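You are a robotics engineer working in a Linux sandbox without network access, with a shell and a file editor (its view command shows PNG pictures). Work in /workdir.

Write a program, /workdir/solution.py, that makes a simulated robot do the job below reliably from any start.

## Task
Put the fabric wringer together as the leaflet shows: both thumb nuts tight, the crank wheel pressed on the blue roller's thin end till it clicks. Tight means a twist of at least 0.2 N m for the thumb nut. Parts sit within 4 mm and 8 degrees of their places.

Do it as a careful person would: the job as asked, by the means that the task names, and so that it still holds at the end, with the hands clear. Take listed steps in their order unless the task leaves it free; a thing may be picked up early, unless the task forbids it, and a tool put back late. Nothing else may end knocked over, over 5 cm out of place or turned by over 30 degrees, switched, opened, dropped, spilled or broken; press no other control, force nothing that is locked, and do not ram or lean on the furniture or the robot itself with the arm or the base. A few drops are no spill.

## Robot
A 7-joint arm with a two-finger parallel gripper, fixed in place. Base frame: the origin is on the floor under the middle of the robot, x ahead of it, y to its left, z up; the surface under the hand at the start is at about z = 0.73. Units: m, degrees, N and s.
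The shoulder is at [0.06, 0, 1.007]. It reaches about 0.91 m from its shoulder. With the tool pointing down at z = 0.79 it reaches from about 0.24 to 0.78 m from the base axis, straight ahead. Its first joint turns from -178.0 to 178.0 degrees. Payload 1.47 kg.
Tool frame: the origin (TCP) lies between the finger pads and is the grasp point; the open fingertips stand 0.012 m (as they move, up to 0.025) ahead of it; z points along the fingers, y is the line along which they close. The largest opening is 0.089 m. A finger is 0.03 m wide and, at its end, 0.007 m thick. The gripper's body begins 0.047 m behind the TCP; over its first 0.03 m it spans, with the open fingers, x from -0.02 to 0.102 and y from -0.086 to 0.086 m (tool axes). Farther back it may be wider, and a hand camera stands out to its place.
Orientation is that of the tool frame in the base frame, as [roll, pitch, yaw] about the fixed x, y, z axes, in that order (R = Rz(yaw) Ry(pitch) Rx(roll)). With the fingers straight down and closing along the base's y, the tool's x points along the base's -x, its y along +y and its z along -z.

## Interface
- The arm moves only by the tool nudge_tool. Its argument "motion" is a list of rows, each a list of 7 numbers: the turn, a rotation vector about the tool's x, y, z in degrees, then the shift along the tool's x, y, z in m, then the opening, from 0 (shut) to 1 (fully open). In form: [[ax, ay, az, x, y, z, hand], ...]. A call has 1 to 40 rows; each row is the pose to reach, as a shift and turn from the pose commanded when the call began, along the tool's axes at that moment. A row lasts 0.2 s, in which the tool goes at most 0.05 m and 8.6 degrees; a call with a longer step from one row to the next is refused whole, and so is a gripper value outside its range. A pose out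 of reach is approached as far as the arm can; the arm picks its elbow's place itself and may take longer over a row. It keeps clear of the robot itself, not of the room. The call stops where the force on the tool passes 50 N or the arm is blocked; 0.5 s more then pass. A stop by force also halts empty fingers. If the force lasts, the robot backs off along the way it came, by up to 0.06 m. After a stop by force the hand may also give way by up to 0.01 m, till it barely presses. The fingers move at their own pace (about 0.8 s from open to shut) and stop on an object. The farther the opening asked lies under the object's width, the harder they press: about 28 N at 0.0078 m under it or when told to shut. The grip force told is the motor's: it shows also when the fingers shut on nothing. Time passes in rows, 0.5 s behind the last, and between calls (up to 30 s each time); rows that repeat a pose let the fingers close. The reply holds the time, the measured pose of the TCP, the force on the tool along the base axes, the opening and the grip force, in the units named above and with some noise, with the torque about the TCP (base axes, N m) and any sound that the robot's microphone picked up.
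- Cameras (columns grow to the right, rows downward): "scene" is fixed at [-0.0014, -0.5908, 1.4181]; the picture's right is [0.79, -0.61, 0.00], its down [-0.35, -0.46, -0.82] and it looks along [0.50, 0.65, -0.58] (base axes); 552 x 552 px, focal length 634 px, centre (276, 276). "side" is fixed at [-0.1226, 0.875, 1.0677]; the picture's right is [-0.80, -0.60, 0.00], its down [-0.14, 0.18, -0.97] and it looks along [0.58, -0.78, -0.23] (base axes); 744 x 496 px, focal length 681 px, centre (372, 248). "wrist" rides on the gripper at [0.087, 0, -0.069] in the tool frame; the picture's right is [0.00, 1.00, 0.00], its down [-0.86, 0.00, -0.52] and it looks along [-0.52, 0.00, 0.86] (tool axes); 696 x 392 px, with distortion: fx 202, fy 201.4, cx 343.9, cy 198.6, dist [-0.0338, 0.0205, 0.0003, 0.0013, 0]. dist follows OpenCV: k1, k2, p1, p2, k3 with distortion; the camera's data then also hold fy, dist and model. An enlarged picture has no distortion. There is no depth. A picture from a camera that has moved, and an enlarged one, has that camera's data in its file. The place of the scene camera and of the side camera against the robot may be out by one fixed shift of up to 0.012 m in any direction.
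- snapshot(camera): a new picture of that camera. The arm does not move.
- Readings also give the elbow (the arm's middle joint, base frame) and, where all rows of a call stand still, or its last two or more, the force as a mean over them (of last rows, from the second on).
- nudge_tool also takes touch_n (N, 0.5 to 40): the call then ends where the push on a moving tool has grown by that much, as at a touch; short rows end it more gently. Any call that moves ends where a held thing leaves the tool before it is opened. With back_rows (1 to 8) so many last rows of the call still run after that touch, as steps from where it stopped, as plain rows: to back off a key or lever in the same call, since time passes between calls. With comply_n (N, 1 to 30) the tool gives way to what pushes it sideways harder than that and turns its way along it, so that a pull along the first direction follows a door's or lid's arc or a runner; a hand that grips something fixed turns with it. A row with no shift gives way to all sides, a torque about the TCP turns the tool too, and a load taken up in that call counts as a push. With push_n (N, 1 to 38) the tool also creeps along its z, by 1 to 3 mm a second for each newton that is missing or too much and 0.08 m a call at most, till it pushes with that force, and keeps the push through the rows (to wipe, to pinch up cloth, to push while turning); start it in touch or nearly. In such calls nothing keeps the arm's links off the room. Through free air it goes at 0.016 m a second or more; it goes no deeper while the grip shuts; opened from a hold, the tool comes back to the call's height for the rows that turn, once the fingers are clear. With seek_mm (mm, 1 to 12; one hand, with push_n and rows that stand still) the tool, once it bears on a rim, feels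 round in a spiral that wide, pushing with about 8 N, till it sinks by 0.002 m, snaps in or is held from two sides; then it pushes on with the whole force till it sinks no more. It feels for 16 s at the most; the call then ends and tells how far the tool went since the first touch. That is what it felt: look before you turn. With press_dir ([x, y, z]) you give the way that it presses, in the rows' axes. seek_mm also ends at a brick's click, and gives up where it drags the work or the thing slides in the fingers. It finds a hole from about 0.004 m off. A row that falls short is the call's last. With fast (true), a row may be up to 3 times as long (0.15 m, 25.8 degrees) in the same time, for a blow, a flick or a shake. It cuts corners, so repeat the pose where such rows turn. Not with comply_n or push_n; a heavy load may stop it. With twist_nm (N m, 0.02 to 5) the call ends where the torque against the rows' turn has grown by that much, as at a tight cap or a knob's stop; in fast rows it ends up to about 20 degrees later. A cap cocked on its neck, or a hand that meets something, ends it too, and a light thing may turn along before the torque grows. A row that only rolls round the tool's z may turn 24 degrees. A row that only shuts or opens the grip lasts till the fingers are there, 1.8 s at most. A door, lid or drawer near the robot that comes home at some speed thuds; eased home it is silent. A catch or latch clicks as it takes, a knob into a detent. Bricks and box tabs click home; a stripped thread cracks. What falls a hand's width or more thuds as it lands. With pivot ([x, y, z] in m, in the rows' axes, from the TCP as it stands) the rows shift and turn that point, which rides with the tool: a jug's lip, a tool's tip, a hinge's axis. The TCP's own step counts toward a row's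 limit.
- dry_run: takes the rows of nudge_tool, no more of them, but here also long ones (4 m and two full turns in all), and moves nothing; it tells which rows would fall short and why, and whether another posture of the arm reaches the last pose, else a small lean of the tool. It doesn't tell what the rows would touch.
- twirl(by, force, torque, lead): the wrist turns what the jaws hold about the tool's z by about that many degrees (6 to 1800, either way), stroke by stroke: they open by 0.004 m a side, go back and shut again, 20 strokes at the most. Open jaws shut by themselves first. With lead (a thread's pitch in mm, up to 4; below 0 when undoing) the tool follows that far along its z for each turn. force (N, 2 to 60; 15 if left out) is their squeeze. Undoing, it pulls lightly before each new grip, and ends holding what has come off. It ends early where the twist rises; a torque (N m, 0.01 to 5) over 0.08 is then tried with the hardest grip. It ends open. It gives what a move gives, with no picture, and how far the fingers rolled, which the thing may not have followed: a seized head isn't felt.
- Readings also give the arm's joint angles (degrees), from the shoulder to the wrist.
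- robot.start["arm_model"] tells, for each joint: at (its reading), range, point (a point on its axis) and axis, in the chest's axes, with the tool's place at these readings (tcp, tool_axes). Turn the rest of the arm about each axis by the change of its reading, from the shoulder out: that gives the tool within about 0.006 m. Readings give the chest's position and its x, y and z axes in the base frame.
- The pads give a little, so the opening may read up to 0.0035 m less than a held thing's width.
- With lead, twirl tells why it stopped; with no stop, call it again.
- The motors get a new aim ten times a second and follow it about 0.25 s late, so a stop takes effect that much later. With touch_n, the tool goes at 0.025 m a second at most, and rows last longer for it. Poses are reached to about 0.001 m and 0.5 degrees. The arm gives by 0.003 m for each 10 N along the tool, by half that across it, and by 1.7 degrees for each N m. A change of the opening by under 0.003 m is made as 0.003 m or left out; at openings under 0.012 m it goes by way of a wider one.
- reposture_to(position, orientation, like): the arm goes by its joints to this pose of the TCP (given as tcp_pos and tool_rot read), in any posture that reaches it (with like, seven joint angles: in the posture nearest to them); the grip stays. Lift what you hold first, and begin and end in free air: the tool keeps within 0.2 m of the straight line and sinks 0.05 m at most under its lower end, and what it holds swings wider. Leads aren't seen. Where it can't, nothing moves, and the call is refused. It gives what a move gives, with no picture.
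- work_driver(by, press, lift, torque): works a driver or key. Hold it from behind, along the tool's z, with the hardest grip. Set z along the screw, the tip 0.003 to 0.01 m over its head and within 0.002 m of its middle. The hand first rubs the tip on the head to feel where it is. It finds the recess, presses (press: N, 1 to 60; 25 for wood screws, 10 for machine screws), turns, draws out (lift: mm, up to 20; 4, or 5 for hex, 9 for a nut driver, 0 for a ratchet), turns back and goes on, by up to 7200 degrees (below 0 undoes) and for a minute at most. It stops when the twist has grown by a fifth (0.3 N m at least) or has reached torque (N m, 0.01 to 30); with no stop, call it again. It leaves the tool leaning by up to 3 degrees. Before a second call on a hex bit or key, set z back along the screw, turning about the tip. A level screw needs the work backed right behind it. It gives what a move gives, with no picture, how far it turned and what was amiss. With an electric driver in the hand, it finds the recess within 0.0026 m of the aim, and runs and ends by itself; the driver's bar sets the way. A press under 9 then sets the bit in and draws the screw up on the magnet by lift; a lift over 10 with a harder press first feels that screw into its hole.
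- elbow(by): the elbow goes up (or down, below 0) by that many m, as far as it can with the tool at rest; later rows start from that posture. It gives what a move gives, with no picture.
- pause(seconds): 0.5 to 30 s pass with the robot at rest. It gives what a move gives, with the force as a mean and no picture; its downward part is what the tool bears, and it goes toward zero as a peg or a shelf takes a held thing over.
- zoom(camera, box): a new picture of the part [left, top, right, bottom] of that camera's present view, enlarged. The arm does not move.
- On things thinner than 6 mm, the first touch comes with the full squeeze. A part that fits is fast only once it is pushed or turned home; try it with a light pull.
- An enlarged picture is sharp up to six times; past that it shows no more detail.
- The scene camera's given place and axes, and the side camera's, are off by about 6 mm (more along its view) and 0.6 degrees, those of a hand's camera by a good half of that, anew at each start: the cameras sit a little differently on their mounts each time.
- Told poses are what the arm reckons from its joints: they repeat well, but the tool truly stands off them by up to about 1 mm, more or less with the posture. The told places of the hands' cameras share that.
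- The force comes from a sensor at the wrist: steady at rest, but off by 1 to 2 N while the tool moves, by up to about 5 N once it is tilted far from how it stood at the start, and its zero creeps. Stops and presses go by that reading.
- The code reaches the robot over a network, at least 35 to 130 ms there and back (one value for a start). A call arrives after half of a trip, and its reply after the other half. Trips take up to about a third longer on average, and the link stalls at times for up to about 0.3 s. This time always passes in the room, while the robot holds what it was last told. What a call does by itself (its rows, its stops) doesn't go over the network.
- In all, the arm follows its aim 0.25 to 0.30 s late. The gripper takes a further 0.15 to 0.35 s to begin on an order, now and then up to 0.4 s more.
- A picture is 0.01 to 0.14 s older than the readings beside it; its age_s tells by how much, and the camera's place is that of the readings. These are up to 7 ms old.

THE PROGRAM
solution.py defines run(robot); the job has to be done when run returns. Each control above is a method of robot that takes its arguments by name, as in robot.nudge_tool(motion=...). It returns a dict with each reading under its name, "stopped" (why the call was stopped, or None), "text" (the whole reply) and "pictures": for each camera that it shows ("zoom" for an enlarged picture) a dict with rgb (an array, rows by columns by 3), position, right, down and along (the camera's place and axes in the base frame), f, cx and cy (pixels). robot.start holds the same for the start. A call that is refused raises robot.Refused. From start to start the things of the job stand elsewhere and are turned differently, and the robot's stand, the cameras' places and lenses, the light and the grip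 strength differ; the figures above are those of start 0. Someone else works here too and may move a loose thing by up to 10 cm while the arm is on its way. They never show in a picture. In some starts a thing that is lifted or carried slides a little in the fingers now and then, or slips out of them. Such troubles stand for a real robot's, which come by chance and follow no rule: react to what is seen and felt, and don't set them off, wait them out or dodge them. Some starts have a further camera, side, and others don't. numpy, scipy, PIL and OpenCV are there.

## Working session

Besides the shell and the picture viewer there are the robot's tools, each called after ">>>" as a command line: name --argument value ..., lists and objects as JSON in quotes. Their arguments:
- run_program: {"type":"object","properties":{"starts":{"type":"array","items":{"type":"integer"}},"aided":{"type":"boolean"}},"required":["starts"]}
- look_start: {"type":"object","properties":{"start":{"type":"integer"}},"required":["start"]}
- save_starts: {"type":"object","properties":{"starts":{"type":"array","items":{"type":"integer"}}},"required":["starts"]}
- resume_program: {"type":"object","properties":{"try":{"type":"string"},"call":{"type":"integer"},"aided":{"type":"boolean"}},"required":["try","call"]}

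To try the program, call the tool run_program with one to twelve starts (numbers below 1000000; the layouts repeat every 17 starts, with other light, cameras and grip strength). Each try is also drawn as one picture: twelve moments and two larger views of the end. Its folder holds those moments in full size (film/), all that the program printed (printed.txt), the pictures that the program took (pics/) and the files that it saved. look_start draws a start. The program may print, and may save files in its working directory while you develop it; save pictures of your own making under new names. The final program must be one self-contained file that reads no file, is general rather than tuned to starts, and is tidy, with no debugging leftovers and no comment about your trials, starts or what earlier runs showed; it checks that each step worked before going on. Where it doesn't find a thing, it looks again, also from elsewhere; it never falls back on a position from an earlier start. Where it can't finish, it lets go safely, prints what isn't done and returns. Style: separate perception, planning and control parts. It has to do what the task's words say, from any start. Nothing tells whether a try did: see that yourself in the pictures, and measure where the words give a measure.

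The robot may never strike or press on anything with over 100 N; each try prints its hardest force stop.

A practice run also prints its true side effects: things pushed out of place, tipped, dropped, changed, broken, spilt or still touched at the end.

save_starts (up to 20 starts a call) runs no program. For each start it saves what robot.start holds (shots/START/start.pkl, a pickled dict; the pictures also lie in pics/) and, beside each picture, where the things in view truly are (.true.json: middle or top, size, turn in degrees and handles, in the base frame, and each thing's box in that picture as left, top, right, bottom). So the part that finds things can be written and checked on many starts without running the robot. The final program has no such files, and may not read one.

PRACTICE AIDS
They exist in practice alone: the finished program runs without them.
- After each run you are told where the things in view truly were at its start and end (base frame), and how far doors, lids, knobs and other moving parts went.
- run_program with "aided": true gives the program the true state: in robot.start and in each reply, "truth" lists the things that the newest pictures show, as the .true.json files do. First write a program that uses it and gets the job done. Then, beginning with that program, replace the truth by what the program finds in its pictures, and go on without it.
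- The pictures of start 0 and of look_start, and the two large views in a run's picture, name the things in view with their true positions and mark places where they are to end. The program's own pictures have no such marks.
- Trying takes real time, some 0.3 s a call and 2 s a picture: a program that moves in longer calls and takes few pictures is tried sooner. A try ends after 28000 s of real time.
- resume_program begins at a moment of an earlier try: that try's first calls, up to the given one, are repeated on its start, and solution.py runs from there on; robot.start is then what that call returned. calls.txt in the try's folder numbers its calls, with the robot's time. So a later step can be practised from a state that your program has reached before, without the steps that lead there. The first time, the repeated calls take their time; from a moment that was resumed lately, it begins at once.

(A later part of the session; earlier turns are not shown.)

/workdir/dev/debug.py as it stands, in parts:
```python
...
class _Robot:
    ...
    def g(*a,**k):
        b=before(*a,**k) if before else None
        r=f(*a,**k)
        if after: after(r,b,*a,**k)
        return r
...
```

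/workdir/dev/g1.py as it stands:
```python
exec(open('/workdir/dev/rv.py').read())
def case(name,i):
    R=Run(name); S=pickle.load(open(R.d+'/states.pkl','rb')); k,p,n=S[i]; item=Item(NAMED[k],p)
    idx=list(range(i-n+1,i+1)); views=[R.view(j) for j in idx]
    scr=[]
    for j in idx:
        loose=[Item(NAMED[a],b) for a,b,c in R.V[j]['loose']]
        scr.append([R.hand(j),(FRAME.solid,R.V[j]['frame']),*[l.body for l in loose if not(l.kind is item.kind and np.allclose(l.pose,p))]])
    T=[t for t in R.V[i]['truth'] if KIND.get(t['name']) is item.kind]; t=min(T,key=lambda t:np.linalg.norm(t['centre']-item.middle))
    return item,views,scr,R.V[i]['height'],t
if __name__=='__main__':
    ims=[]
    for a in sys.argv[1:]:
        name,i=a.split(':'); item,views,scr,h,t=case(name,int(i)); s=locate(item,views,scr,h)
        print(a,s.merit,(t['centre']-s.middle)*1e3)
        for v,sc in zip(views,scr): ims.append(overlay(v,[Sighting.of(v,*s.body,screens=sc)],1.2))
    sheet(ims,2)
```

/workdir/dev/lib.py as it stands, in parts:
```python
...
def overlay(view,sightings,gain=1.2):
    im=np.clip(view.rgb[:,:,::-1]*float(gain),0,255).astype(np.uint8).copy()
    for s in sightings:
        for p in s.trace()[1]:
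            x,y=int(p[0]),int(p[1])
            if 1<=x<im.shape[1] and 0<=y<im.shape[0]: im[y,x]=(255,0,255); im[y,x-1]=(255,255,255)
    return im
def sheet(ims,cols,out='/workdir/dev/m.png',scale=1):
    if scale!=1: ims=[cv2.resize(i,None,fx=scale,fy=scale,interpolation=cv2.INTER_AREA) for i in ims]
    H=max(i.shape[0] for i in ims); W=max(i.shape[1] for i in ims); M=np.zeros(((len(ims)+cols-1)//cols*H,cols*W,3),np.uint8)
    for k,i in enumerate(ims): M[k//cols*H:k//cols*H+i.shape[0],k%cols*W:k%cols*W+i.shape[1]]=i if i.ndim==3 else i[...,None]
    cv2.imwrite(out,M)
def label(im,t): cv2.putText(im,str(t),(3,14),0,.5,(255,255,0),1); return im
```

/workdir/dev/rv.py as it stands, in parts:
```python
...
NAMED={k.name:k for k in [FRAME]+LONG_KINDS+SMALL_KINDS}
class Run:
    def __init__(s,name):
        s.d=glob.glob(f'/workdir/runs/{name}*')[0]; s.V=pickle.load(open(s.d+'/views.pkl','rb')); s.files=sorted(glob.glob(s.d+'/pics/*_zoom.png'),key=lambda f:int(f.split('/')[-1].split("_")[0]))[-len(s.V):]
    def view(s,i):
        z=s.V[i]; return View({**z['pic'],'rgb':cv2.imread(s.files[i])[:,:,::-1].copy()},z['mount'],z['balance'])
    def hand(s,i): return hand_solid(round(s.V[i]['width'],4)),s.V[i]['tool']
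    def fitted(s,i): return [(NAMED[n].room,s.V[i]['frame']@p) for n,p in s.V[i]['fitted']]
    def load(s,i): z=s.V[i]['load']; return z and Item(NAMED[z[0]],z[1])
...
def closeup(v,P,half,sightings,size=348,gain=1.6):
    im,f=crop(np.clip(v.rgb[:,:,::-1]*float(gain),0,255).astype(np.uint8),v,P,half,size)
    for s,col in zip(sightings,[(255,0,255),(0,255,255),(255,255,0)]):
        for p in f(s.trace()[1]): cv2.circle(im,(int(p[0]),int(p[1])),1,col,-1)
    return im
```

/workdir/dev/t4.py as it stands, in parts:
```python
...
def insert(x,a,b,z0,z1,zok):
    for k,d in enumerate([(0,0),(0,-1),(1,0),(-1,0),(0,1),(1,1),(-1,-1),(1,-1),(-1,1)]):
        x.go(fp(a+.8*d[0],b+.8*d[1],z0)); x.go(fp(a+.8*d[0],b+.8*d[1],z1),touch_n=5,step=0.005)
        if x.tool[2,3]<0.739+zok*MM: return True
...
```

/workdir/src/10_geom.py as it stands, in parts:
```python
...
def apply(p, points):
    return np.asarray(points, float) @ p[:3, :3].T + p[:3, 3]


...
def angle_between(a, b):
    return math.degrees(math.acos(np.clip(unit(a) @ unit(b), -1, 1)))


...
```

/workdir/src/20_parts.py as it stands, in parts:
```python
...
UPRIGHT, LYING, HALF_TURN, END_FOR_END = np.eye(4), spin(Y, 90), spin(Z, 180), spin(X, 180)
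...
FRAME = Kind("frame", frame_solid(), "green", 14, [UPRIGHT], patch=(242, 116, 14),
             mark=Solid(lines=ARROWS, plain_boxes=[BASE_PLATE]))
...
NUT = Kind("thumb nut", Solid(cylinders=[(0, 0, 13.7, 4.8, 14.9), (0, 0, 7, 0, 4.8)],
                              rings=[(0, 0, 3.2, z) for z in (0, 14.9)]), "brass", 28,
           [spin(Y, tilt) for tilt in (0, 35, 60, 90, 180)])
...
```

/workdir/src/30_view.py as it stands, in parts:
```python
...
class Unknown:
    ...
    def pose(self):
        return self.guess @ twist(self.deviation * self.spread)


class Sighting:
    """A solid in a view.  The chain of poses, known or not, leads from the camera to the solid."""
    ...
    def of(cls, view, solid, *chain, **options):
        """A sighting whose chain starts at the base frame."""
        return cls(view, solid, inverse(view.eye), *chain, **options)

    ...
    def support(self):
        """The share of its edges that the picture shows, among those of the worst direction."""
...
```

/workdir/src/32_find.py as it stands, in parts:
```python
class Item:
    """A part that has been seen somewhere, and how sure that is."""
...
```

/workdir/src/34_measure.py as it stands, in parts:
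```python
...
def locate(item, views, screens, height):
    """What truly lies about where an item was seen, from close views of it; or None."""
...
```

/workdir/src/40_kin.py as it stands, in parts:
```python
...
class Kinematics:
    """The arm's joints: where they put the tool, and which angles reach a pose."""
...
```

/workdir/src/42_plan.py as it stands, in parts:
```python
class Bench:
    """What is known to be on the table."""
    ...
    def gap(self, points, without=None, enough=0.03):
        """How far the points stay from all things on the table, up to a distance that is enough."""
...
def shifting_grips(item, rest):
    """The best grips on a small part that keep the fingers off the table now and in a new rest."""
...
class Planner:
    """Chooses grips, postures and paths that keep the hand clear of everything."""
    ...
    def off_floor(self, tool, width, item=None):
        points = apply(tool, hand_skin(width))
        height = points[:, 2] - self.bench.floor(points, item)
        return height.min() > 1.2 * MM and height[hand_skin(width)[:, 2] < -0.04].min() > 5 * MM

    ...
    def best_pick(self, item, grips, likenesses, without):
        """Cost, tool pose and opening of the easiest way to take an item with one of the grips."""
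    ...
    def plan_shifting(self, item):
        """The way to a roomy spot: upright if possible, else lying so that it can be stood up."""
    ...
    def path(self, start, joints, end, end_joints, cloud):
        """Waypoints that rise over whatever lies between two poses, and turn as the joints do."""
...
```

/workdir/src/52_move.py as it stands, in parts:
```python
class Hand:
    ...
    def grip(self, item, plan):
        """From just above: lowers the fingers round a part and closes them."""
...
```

```bash
cd /workdir && grep -n -E "STEP thumb|  ! |SETBACK|pick thumb|set_down|drag|confirm thumb|inspect" runs/029_start16/log.txt | sed -n '/STEP thumb/,$p' | cut -c1-175 | sed 's/  */ /g' | head -90
```

```text
245:435 649s STEP thumb nut 1
246:435 649s inspect thumb nut
248:441 657s confirm thumb nut pic99 [-0.2 -1. 0.3][-0.2 -0.2 -0. ] up 1.0 z 0.0 true[-0.5 0.6 -1.8] tilt0
250:447 676s confirm thumb nut pic101 [0.3 0.5 0. ][0. 0. 0.] up 1.0 z 0.0 true[-0.8 0.1 -1.8] tilt0
251:447 676s pick thumb nut cost 1.3 tilt 32 32 drop 0 open 44 [ 0. 31. 7. 99. 28. 66. 52.]
254:452 684s set_down [496.1 46.9 740.3]
258:466 700s confirm thumb nut pic105 [-0.4 0.2 0. ][0. 0. 0.] up 1.0 z 0.0 true[-0.7 1.3 -1.8] tilt0
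259:466 700s pick thumb nut cost 0.3 tilt 0 0 drop 0 open 44 [ -4. 5. 10. 134. -1. 42. -3.]
267:480 720s ! nudge_tool stopped in row 4: it sank and bears again, or is held from two sides; the commanded pose is now the measured one
272:487 888s ! twirl the twist at the wrist rose to the torque asked for
276:492 892s STEP thumb nut 1
277:492 892s inspect thumb nut
279:498 898s confirm thumb nut pic111 [14. 0.3 -0.7][ 2.7 -23.2 -0. ] up 0.8 z -3.0 true[-0. -0.3 -1.3] tilt53
281:505 912s confirm thumb nut pic113 [-2.1 0.1 -2.2][ 1. 12.2 0. ] up 0.65 z -3.4 true[-1.2 -1.7 0.3] tilt53
283:510 927s ! nudge_tool stopped in row 4: the force on the tool passed its limit at 50 N (the readings are from after the stop); the commanded pose is now the measured one
284:511 928s drag thumb nut [38.6 10.4 0. ]
285:511 928s inspect thumb nut
287:517 932s confirm thumb nut pic115 [ 22.4 -16.8 20.7][ 0.2 -32.9 -0. ] up 0.96 z -7.6 true[ 0.3 -0.3 -0.8] tilt16
289:523 945s drag thumb nut [34.6 20. 0. ]
290:523 945s inspect thumb nut
292:529 949s confirm thumb nut pic117 [ 27.7 -10.9 8.8][-0.1 -2.3 0. ] up 0.97 z -7.4 true[ 0.4 0. -1.1] tilt15
294:535 962s drag thumb nut [34.6 20. 0. ]
295:535 962s inspect thumb nut
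297:541 966s confirm thumb nut pic119 [25.7 -9.2 6.3][0.5 1.6 0. ] up 0.96 z -8.0 true[-0.1 0.7 -0.5] tilt17
299:546 976s ! nudge_tool stopped in row 3: the force on the tool passed its limit at 50 N (the readings are from after the stop); the commanded pose is now the measured one
300:547 977s drag thumb nut [38.6 10.4 0. ]
301:547 977s inspect thumb nut
303:553 981s confirm thumb nut pic121 [ 22.8 -18.2 8.3][ 0.1 -0.5 0. ] up 0.96 z -7.1 true[ 0.1 0. -1.4] tilt16
305:558 993s ! nudge_tool stopped in row 9: the force on the tool passed its limit at 50 N (the readings are from after the stop); the commanded pose is now the measured one
306:559 994s drag thumb nut [38.6 10.4 0. ]
307:559 994s SETBACK it doesn't come to lie so that it can be fitted ['fit', 'fetch']
308:559 994s STEP thumb nut 2
309:559 994s inspect thumb nut
311:565 999s confirm thumb nut pic123 [ 23.3 -13.6 7.5][-0.6 0.1 -0. ] up 0.96 z -6.7 true[-0.3 0.5 -1.8] tilt16
313:571 1011s drag thumb nut [28.3 28.3 0. ]
314:571 1011s inspect thumb nut
316:577 1016s confirm thumb nut pic125 [28.8 -4. 6.4][0.2 0.3 0. ] up 0.96 z -8.3 true[ 0.5 0.4 -0.2] tilt17
318:582 1028s ! nudge_tool stopped in row 6: the force on the tool passed its limit at 50 N (the readings are from after the stop); the commanded pose is now the measured on
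319:583 1029s drag thumb nut [28.3 28.3 0. ]
320:583 1029s inspect thumb nut
322:589 1033s confirm thumb nut pic127 [29.3 -4.3 8. ][ 0.1 -1.2 0. ] up 0.97 z -8.5 true[-0.1 0.7 -0. ] tilt17
324:595 1046s drag thumb nut [28.3 28.3 0. ]
325:595 1046s inspect thumb nut
327:601 1050s confirm thumb nut pic129 [27.4 -3.6 8. ][0.2 2.2 0. ] up 0.96 z -7.7 true[-0. 0.2 -0.8] tilt17
329:607 1065s drag thumb nut [34.6 20. 0. ]
330:607 1065s inspect thumb nut
332:613 1069s confirm thumb nut pic131 [27.4 -9.2 8.3][-0.3 -0.7 -0. ] up 0.96 z -8.0 true[ 0.6 0.4 -0.5] tilt17
334:619 1081s drag thumb nut [34.6 20. 0. ]
335:619 1081s SETBACK it doesn't come to lie so that it can be fitted ['fit', 'fetch']
336:619 1081s STEP thumb nut 3
337:619 1081s inspect thumb nut
339:625 1086s confirm thumb nut pic133 [25.7 -8.8 8.5][ 0. 1.4 -0. ] up 0.95 z -7.1 true[-0.9 -0.3 -1.3] tilt17
341:631 1103s drag thumb nut [34.6 20. 0. ]
342:631 1103s inspect thumb nut
344:637 1107s SETBACK it isn't where it was seen ['fit', 'fetch', 'inspect', 'confirm']
345:637 1107s STEP thumb nut 4
348:646 1119s confirm thumb nut pic138 [ 4.3 2.5 -4.8][ 27.4 -27.3 0. ] up 0.79 z -5.2 true[-0.3 0.7 -0.9] tilt38
350:651 1131s ! nudge_tool stopped in row 6: the force on the tool passed its limit at 50 N (the readings are from after the stop); the commanded pose is now the measured on
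351:652 1132s drag thumb nut [10.4 38.6 0. ]
352:652 1132s inspect thumb nut
354:658 1136s confirm thumb nut pic140 [ -6.1 -25.2 13.5][-16.3 15.5 -0. ] up 0.96 z -8.2 true[-0.3 0.6 -0.2] tilt17
356:663 1147s ! nudge_tool stopped in row 5: the force on the tool passed its limit at 50 N (the readings are from after the stop); the commanded pose is now the measured on
357:664 1148s drag thumb nut [34.6 20. 0. ]
358:664 1148s inspect thumb nut
360:670 1153s confirm thumb nut pic142 [-23.6 -13.5 9.1][ 0.9 -0.4 -0. ] up 0.96 z -6.6 true[-0.5 0.2 -1.8] tilt17
362:676 1162s confirm thumb nut pic144 [-1. -1.3 -1.2][-0.4 -0.1 -0. ] up 0.96 z -8.3 true[ 0.2 1.1 -0.2] tilt17
363:676 1162s pick thumb nut cost 0.9 tilt 0 17 drop 0 open 44 [ 25. -20. -1. 160. -1. 40. -21.]
366:681 1169s set_down [363.4 136.7 740.3]
370:695 1184s confirm thumb nut pic148 [0.7 1.4 0. ][0. 0. 0.] up 1.0 z 0.0 true[-0.1 -0.2 -1.8] tilt0
371:695 1184s pick thumb nut cost 0.3 tilt 0 0 drop 0 open 44 [ 23. -14. 1. 155. 1. 40. 3.]
382:715 1368s ! twirl the twist at the wrist rose to the torque asked for
409:762 1497s set_down [726.1 148.6 758.3]
414:772 1515s SETBACK it has slid in the fingers ['fit', 'line_up', 'aim_at', 'sight', 'watch_load']
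424:789 1568s set_down [726.2 149.5 758.4]
429:799 1586s SETBACK it has slid in the fingers ['fit', 'line_up', 'aim_at', 'sight', 'watch_load']
460:848 1688s ! nudge_tool stopped in row 4: it sank and bears again, or is held from two sides; the commanded pose is now the measured one heard: snap
```

```bash
cd /workdir && cat > dev/show.py <<'E'
# show.py run kind pic... : close-ups around the believed loose item (magenta)
exec(open('/workdir/dev/rv.py').read())
R=Run(sys.argv[1]); k=NAMED[sys.argv[2]]; ims=[]
for i in map(int,sys.argv[3:]):
    v=R.view(i); its=[Item(k,p) for n,p,m in R.V[min(i+1,len(R.V)-1)]['loose'] if n==k.name]
    it=min(its,key=lambda t:np.linalg.norm(t.middle-R.V[i]['tool'][:3,3]))
    ims.append(label(closeup(v,it.middle,k.solid.radius+.025,[Sighting.of(v,*it.body)],gain=1.2),i))
sheet(ims,4)
E
OMP_NUM_THREADS=1 python dev/show.py 029_start16 "thumb nut" 110 111 112 113 114 115 119 138
```

```text
(no output)
```

View /workdir/dev/m.png

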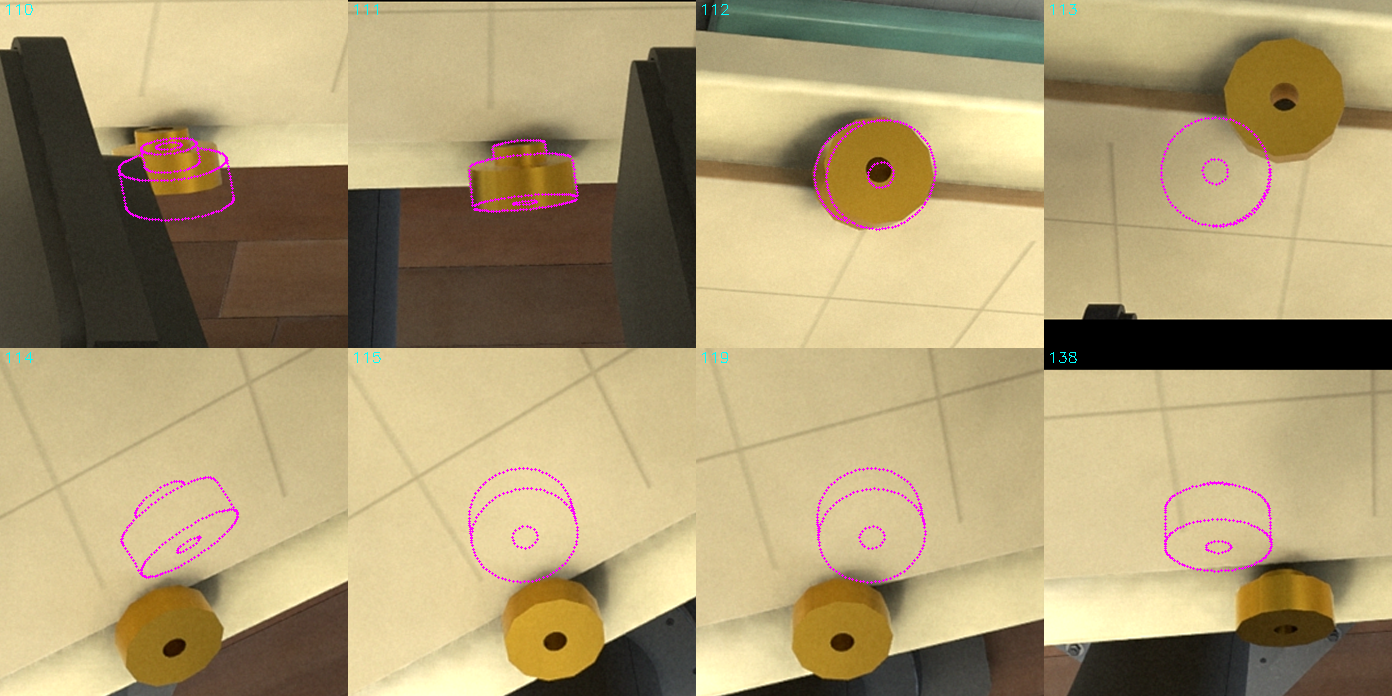

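```bash
cd /workdir && cat > dev/st.py <<'E'
exec(open('/workdir/dev/rv.py').read())
def state(name,call,pic=None):
    R=Run(name); S=pickle.loads(pickle.load(open(R.d+'/states.pkl','rb'))[call]); B=Bench(0); B.__dict__.update(S['bench'])
    B.fitted=[(NAMED[n],p) for n,p in S['fitted']]; B.loose=[Item(NAMED[n],p,m) for n,p,m in (S['loose'] if pic is None else R.V[pic]['loose'])]
    B.cradles=[(NAMED[n].cradle,p) for n,p in S['cradles']]
    return R,B,Planner(Kinematics(S['start']),B,np.array([.087,0,-.069]))
def tilt(T): return round(angle_between(T[:3,2],-Z))
E
cat > /tmp/t.py <<'E'
exec(open('/workdir/dev/st.py').read())
sys.path.insert(0,'dev'); 
exec(open('/workdir/dev/g1.py').read().split("if __name__")[0].split('\n',1)[1])
R,B,P=state('029_start16',492)
print('outward',B.outward,B.height)
for a,b in ((110,111),(112,113),(114,115),(118,119),(137,138)):
    it=[Item(NUT,p) for n,p,m in R.V[b]['loose'] if n=='thumb nut'][0]
    vs=[R.view(a),R.view(b)]; s=locate(it,vs,[[R.hand(a)],[R.hand(b)]],B.height)
    B.loose=[i for i in B.loose if i.kind is not NUT]+[s]
    o=apply(s.pose,NUT.skin)
    print(b,round(s.merit,2),'axis',s.pose[:3,2],s.pose[:3,2]@B.outward,'low',(o[:,2].min()-B.height)*1e3,'top',(o[:,2].max()-B.height)*1e3,'gap',B.gap(o,s))
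    G=shifting_grips(s,UPRIGHT); fl=[g for g in G if (s.pose@g.pose)[2,2]<-.45 and P.off_floor(s.pose@g.pose,g.width,s)]
    print('  grips',len(G),'off floor',len(fl),[ (tilt(s.pose@g.pose),round(P.best_pick(s,[g],[UPRIGHT],s)[0],1)) for g in fl][:10])
    p=P.plan_shifting(s); print('  plan',p and (round(p.cost,1),tilt(p.pick),tilt(p.goal@p.grip.pose),p.goal[2,2]))
E
OMP_NUM_THREADS=1 python /tmp/t.py
```

```text
outward [ 0.68  0.73 -0.  ] 0.7403103121030861
111 0.71 axis [-0.38 -0.46  0.8 ] -0.599448775392997 low -7.361720985255782 top 17.009524768204386 gap 0.03
  grips 32 off floor 6 [(15, inf), (15, inf), (32, inf), (15, inf), (15, np.float64(1.3)), (32, inf)]
  plan (np.float64(3.1), 15, 22, np.float64(1.0))
113 0.91 axis [-0.48 -0.58  0.65] -0.7548137890704276 low -10.643485723014212 top 16.551658432148564 gap 0.03
  grips 32 off floor 0 []
  plan None
115 0.93 axis [-0.21 -0.19  0.96] -0.2823736218612885 low -9.619716780608467 top 10.49475256433019 gap 0.03
  grips 36 off floor 2 [(32, inf), (32, inf)]
  plan None
119 0.96 axis [-0.21 -0.18  0.96] -0.2712730091644588 low -9.871690020560543 top 10.10255488566425 gap 0.03
  grips 36 off floor 2 [(32, inf), (32, inf)]
  plan None
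138 0.85 axis [-0.44 -0.44  0.79] -0.6177694414306726 low -9.903531355857309 top 14.859155914717427 gap 0.03
  grips 32 off floor 4 [(15, inf), (32, inf), (15, inf), (32, inf)]
  plan None
```

```bash
cd /workdir && for s in 14 7 1; do sed -n '/STEP drip/,/STEP bearing/p' runs/029_start$s/log.txt | grep -E "load|frame|ease|fitted|confirm|push" | cut -c1-140 | sed 's/  */ /g' | head -16; echo; done; cat > dev/showload.py <<'E'
exec(open('/workdir/dev/rv.py').read())
ims=[]
for a in sys.argv[1:]:
    n,i=a.split(':'); R=Run(n); i=int(i); v=R.view(i); l=R.load(i+1) or R.load(i); T=R.V[i]['tool']
    S=[Sighting.of(v,l.kind.solid,T@l.pose,screens=[R.hand(i)])]
    ims.append(label(overlay(v,S,1.1),a))
sheet(ims,2)
E
OMP_NUM_THREADS=1 python dev/showload.py 029_start14:11 029_start14:12 029_start14:16 029_start14:18 029_start1:12 029_start1:13
```

```text
34 65s confirm drip pan pic9 [ 2.2 2.1 -0.3][ 0. 0. -0.8] up 1.0 z 0.0 true[ 1. -1.5 -0.1] tilt0
38 71s load pic10 0.8 [0. 0.3 0.1][ 0.1 0.2 -0.3] true[ 1.8 -0.3 0. ] tilt0 hold 0.79
43 80s load pic11 0.42 [-0. -0.4 -0.1][-0. -0. -0.] true[1.7 0.1 0. ] tilt0 
43 80s frame pic11 0.85 [ 0.6 -0.4 -0.3][ 0. 0. -0.4]
45 84s load pic12 0.76 [-1.3 0.1 -0.1][-0. -3.4 0.1] true[ 4.1 -0.1 -0.7] tilt0 SLID
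49 92s load pic13 0.76 [0.1 0.2 0.1][-0. -0. 0.1] true[ 2.2 -0.1 -0.5] tilt3 
54 100s SETBACK it has slid in the fingers ['fit', 'line_up', 'aim_at', 'sight', 'watch_load']
60 104s confirm drip pan pic15 [-0.1 -0.3 0. ][0. 0. 0.4] up 1.0 z 0.0 true[ 1.8 -1.6 -0.1] tilt0
64 110s load pic16 0.79 [-0. 0.4 0.1][-0. 0.2 -0.4] true[1.7 0.3 0.1] tilt0 hold 0.80
69 119s load pic17 0.49 [-0. -0.4 -0.1][ 0. 0. -0.2] true[1.7 0.2 0.2] tilt0 
69 119s frame pic17 0.81 [-0.1 0.4 0.2][0. 0. 0.2]
71 123s load pic18 0.36 [-0. -0.1 -0.1][ 0. -0. -0.] true[ 1.6 0.4 -0.6] tilt0 
71 123s frame pic18 0.85 [-1.7 -1. 0.8][0. 0. 0.9]
75 128s push 6 0 at [18.2 0. 44.7] F [-0.5 -1. 3.7] T [ 5. 22. 4.] turn [0.2 0.4 0.1] w 0.056
76 130s push 9 0 at [18.5 0.8 42.9] F [-0.2 -0.4 2.5] T [ 4. 10. 2.] turn [-0.2 0.6 0.1] w 0.056
76 130s ease True 2.0 [-0.1 0.7 1.8]

34 65s confirm drip pan pic9 [ 1.2 -0.8 3.1][0. 0. 0.5] up 1.0 z 0.0 true[-1. -1.1 -0.2] tilt0
38 70s load pic10 0.77 [ 0.2 0.4 -0. ][0. 0.2 0.2] true[ 1.2 -0.3 0.3] tilt0 hold 0.78
43 80s load pic11 0.76 [ 2.5 -0.5 0.6][ 0. -3. 0.1] true[-1. -0.2 -1.7] tilt0 SLID
47 88s load pic12 0.85 [ 0.1 -0.2 -0.1][-0. -0. -0.1] true[ 1. -0.1 -0.3] tilt3 
52 94s SETBACK it has slid in the fingers ['fit', 'line_up', 'aim_at', 'sight', 'watch_load']
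58 99s confirm drip pan pic14 [-1.3 -0. 0. ][0. 0. 0.6] up 1.0 z 0.0 true[ 0.9 -0.2 -0.2] tilt0
62 104s load pic15 0.83 [ 0.2 0.4 -0.1][ 0. -0.1 -0.2] true[-0.6 -0.1 0.3] tilt0 hold 0.82
67 114s load pic16 0.59 [-0. 0.1 0. ][-0. 0. 0.1] true[-0.6 -0. 0.7] tilt0 
67 114s frame pic16 0.84 [-0. -0.1 0.1][ 0. 0. -0.1]
69 117s load pic17 0.45 [ 0.1 -0.1 -0. ][-0. -0. 0.1] true[-0.7 -0.3 0.9] tilt0 
69 117s frame pic17 0.93 [ 0.5 -0.1 -0.2][0. 0. 0.2]
73 122s push 6 0 at [18.1 0.2 44.3] F [-0.4 0.7 4.3] T [-23. 13. 3.] turn [-0.1 0.7 -0.1] w 0.0562
74 124s push 9 0 at [18.2 0.9 44.2] F [-0.2 0.1 4.7] T [37. 15. 5.] turn [-0.1 -0.2 -0.3] w 0.0562
75 125s push 12 0 at [18.2 0.9 44.1] F [-0. -0.9 2.3] T [ 0. 2. -3.] turn [-0.1 -0.1 0. ] w 0.0562
75 125s ease False 2.0 [-0.1 1.4 2.8]
79 130s load pic18 0.75 [-0. -0.5 -1.3][ 0. -1.3 -0.1] true[-0.3 -0.2 1.5] tilt1 SLID

34 65s confirm drip pan pic9 [ 7. 1. -0.1][0. 0. 0.] up 1.0 z 0.0 true[ 1.5 -0.6 0.1] tilt0
38 75s load pic10 0.75 [ 0. 0.3 -0.1][ 0. 0.3 -0.3] true[ 1.4 -1.4 0.1] tilt0 hold 0.77
43 84s load pic11 0.46 [-0. -0.1 -0. ][ 0. 0. -0.1] true[ 2.2 -0. -0.4] tilt0 
43 84s frame pic11 0.44 [-0.2 -0.2 -0. ][ 0. 0. -0.]
52 99s SETBACK the frame is nowhere to be seen ['fit', 'line_up', 'aim_at', 'sight', 'refind_frame']
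55 106s load pic15 0.77 [ 0.6 -0.2 0.8][ 0. 0.7 -0.3] true[ 1.4 0.5 -0.8] tilt0 SLID
60 117s load pic16 0.71 [-0.2 0.3 -0. ][-0. 0. -0.] true[ 0.8 -1.3 0.4] tilt1 
65 124s SETBACK it has slid in the fingers ['fit', 'line_up', 'aim_at', 'sight', 'watch_load']
71 128s confirm drip pan pic18 [-0.2 -0.8 0. ][ 0. 0. -0.2] up 1.0 z 0.0 true[0.8 0. 0.1] tilt0
75 134s load pic19 0.65 [-0.3 0.1 -0.2][ 0. 0. -0.2] true[ 0.8 -0.8 0.1] tilt0 hold 0.75
79 141s load pic20 0.66 [ 0.2 -0.2 -0. ][-0. 0. -0.1] true[ 0.8 -0.2 -0.2] tilt0 
79 141s frame pic20 0.48 [1.2 2. 0. ][0. 0. 0.5]
88 157s SETBACK the frame is nowhere to be seen ['fit', 'line_up', 'aim_at', 'sight', 'refind_frame']
91 160s load pic24 0.8 [0.6 0.2 3.9][-0.1 0.8 0.3] true[-0.4 -0.6 -3.9] tilt0 SLID
91 160s frame pic24 0.24 [ 0.9 -0.9 -0. ][ 0. 0. -0.2]
100 176s SETBACK the frame is nowhere to be seen ['fit', 'line_up', 'aim_at', 'sight', 'refind_frame']
Traceback (most recent call last):
  File "/workdir/dev/showload.py", line 5, in <module>
    S=[Sighting.of(v,l.kind.solid,T@l.pose,screens=[R.hand(i)])]
                     ^^^^^^
AttributeError: 'NoneType' object has no attribute 'kind'
```

View /workdir/dev/m.png

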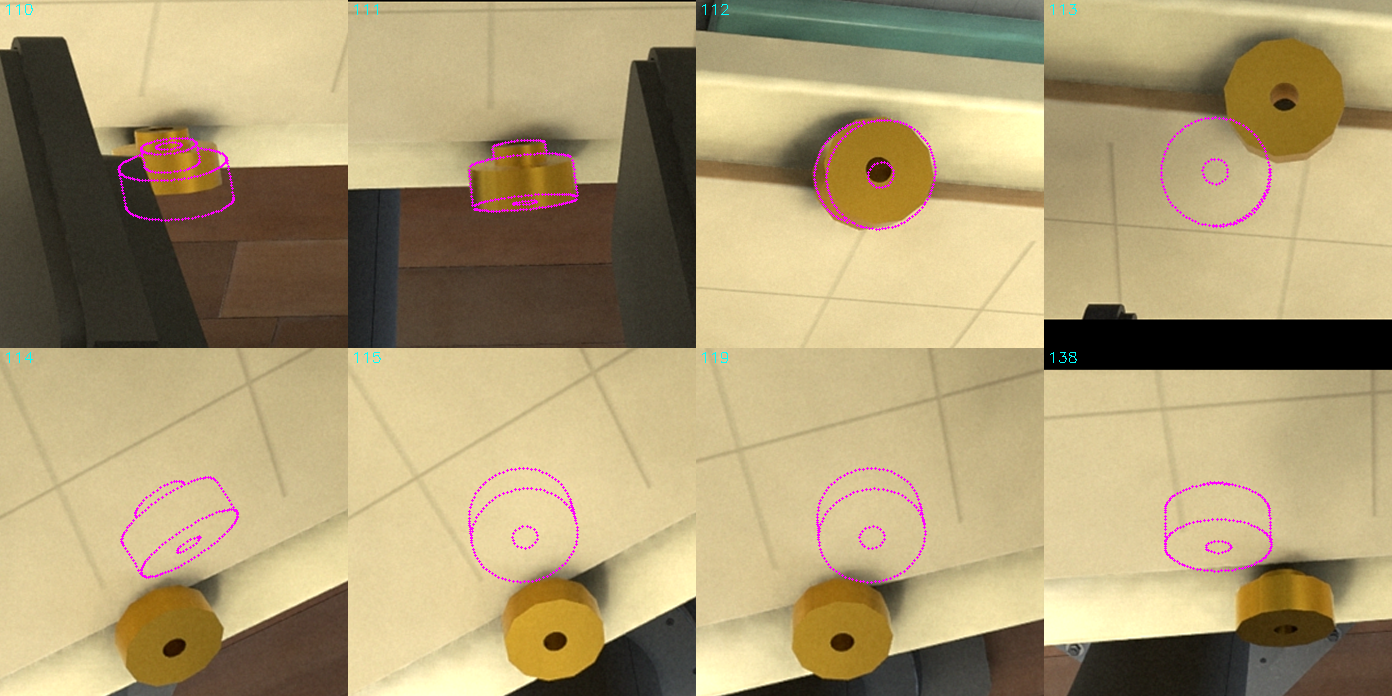

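```bash
cd /workdir && OMP_NUM_THREADS=1 python dev/showload.py 029_start14:11 029_start14:16 029_start14:17 029_start14:18 029_start1:11 029_start1:24
```

```text
Traceback (most recent call last):
  File "/workdir/dev/showload.py", line 5, in <module>
    S=[Sighting.of(v,l.kind.solid,T@l.pose,screens=[R.hand(i)])]
                     ^^^^^^
AttributeError: 'NoneType' object has no attribute 'kind'
```

View /workdir/dev/m.png

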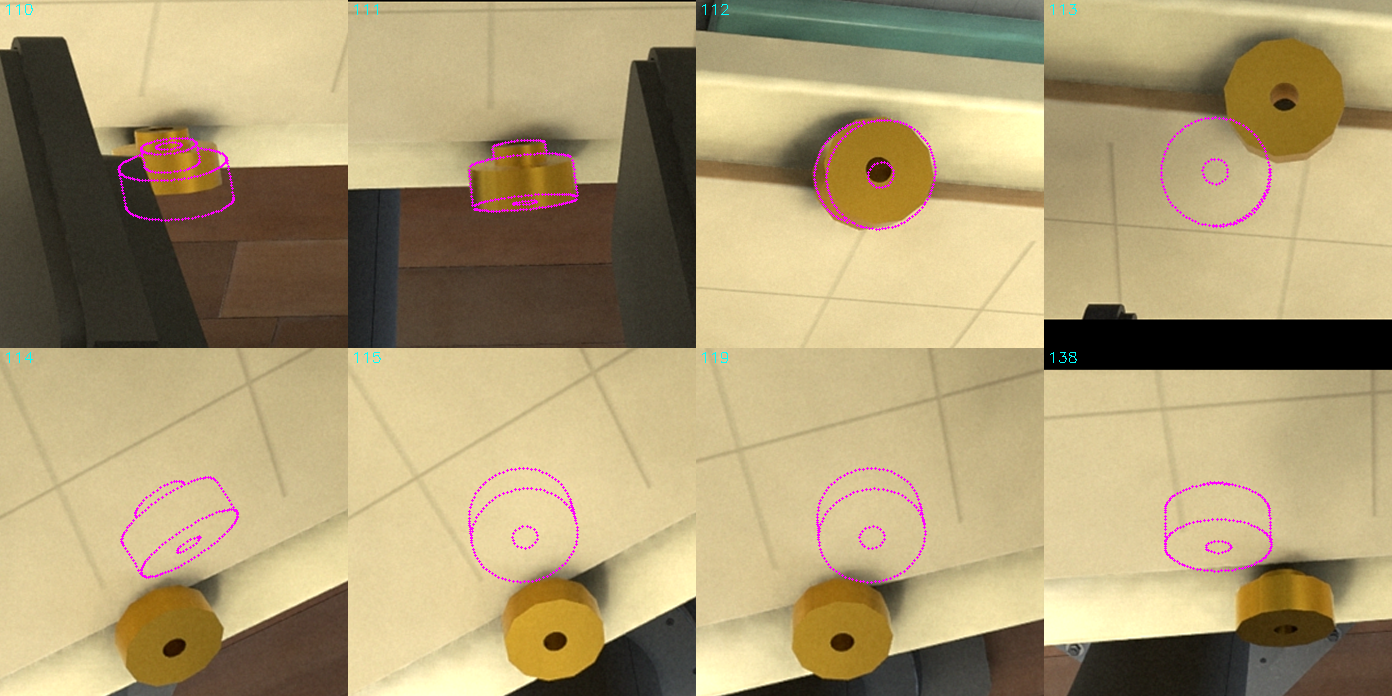

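```bash
cd /workdir && sed -i "s#runs/{name}\*')#runs/{name}')#" dev/rv.py && rm dev/m.png && OMP_NUM_THREADS=1 python dev/showload.py 029_start14:11 029_start14:16 029_start14:17 029_start14:18 029_start1:11 029_start1:24
```

```text
(no output)
```

View /workdir/dev/m.png

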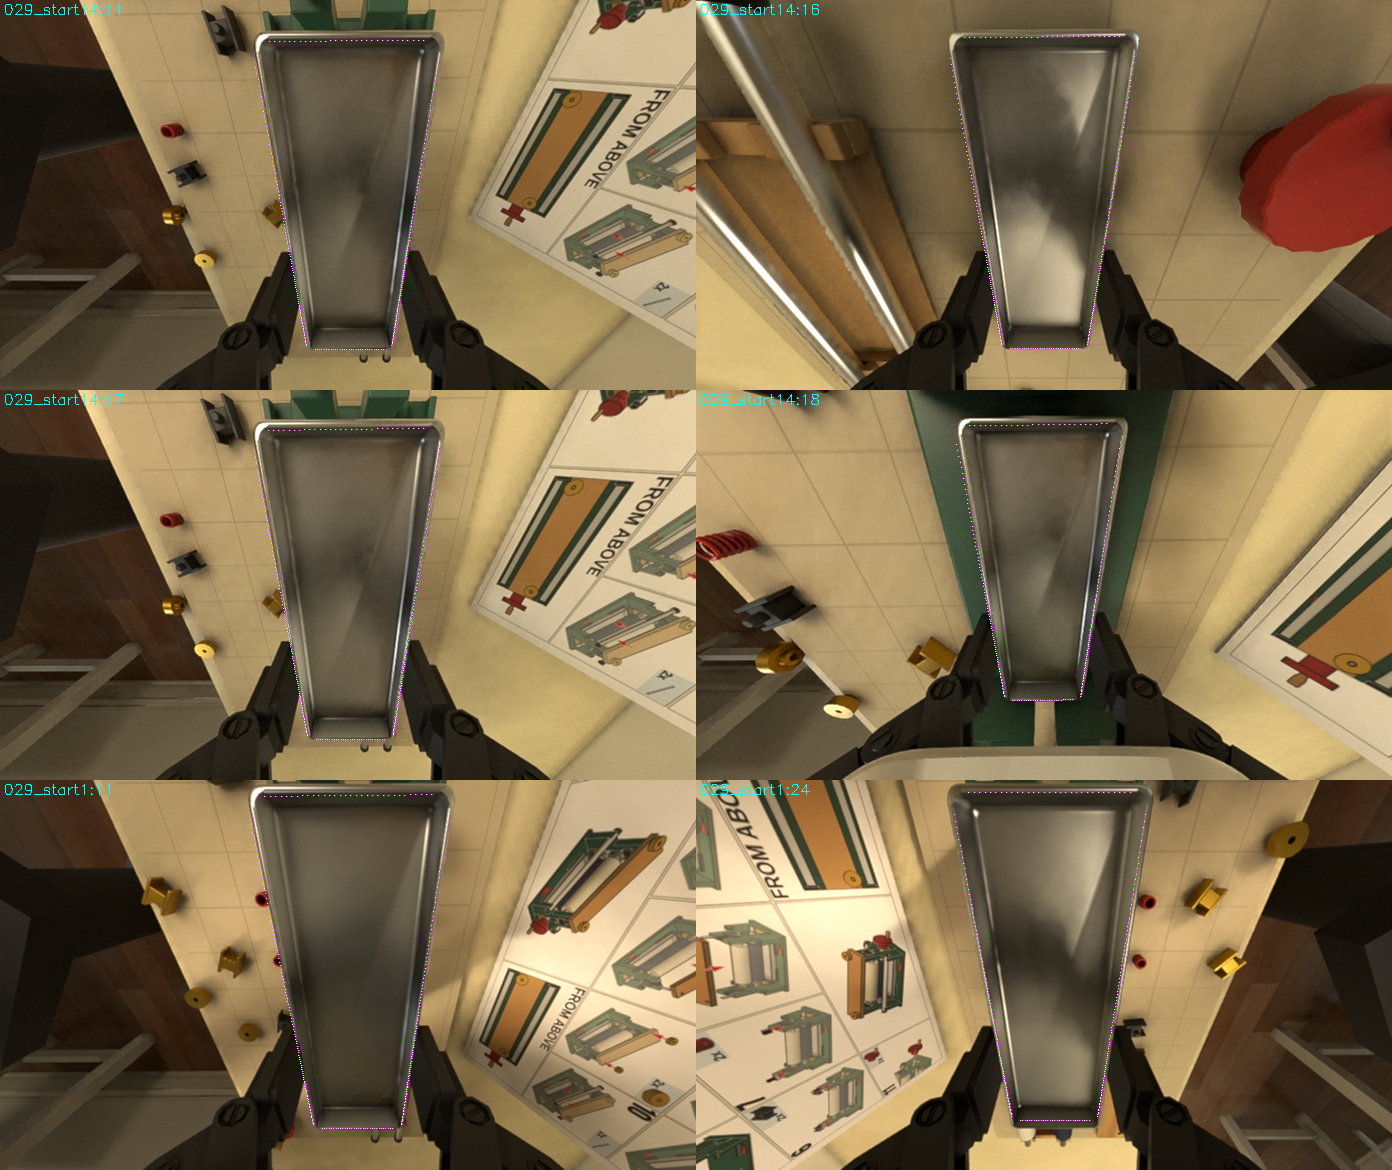

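```bash
cd /workdir && awk '$1>=296 && $1<=332' runs/029_start14/log.txt | cut -c1-150 | sed 's/  */ /g'; cat > dev/showframe.py <<'E'
exec(open('/workdir/dev/rv.py').read())
ims=[]
for a in sys.argv[1:]:
    n,i=a.split(':'); R=Run(n); i=int(i); v=R.view(i); l=R.load(i); T=R.V[i]['tool']
    sc=[R.hand(i),*R.fitted(i)]+([(l.kind.room,T@l.pose)] if l else [])
    S=Sighting.of(v,FRAME.solid,R.V[i]['frame'],screens=sc)
    ims.append(label(overlay(v,[S],1.3),f'{a} share {S.share:.2f} n {len(S.points)} sup {S.support():.2f}'))
sheet(ims,2)
E
```

```text
301 476s locate ('spring', 0.98)
301 476s confirm spring pic70 [ 0.4 -0.5 0. ][0. 0. 0.] up 1.0 z 0.0 true[ 1. 0.6 -0.1] tilt0
301 476s pick spring cost 0.4 tilt 0 0 drop 5 open 30 [ 24. 1. 23. 136. -1. 43. -3.]
303 480s feel False from [ 0.1 -0.2 -0.1] at [ 4.3 -179.6 39.4] off [-0.2 -0.2 -0.3] F [-0.3 -0.3 0. ] T [ 4. -5. 1.] w 0.0295
305 481s load pic71 0.87 [-0.3 -0. 0. ][-0. -0. -0.] true[1.5 0.4 0.1] tilt0 hold 0.86
309 486s load pic72 0.95 [-0. -0. -0.][ 0. 0. -0.] true[ 0.6 0.3 -0.1] tilt0 
309 486s frame pic72 0.45 [ 0.6 -0.3 -0.4][0. 0. 0.8]
318 500s SETBACK the frame is nowhere to be seen ['fit', 'line_up', 'aim_at', 'sight', 'refind_frame']
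318 500s STEP spring 2
321 504s load pic76 0.77 [-0. 0. 0.][ 0. -0. 0.] true[ 1.4 -0.1 0.4] tilt0 
321 504s frame pic76 0.39 [ 0.3 -1.2 -1.1][ 0. 0. -0.5]
330 518s SETBACK the frame is nowhere to be seen ['fit', 'line_up', 'aim_at', 'sight', 'refind_frame']
330 518s STEP spring 3
330 518s set_down [352. 308.4 739.1]
```

```bash
cd /workdir && OMP_NUM_THREADS=1 python dev/showframe.py 029_start14:72 029_start14:76 029_start14:73 029_start14:74 029_start1:12 029_start1:13
```

```text
(no output)
```

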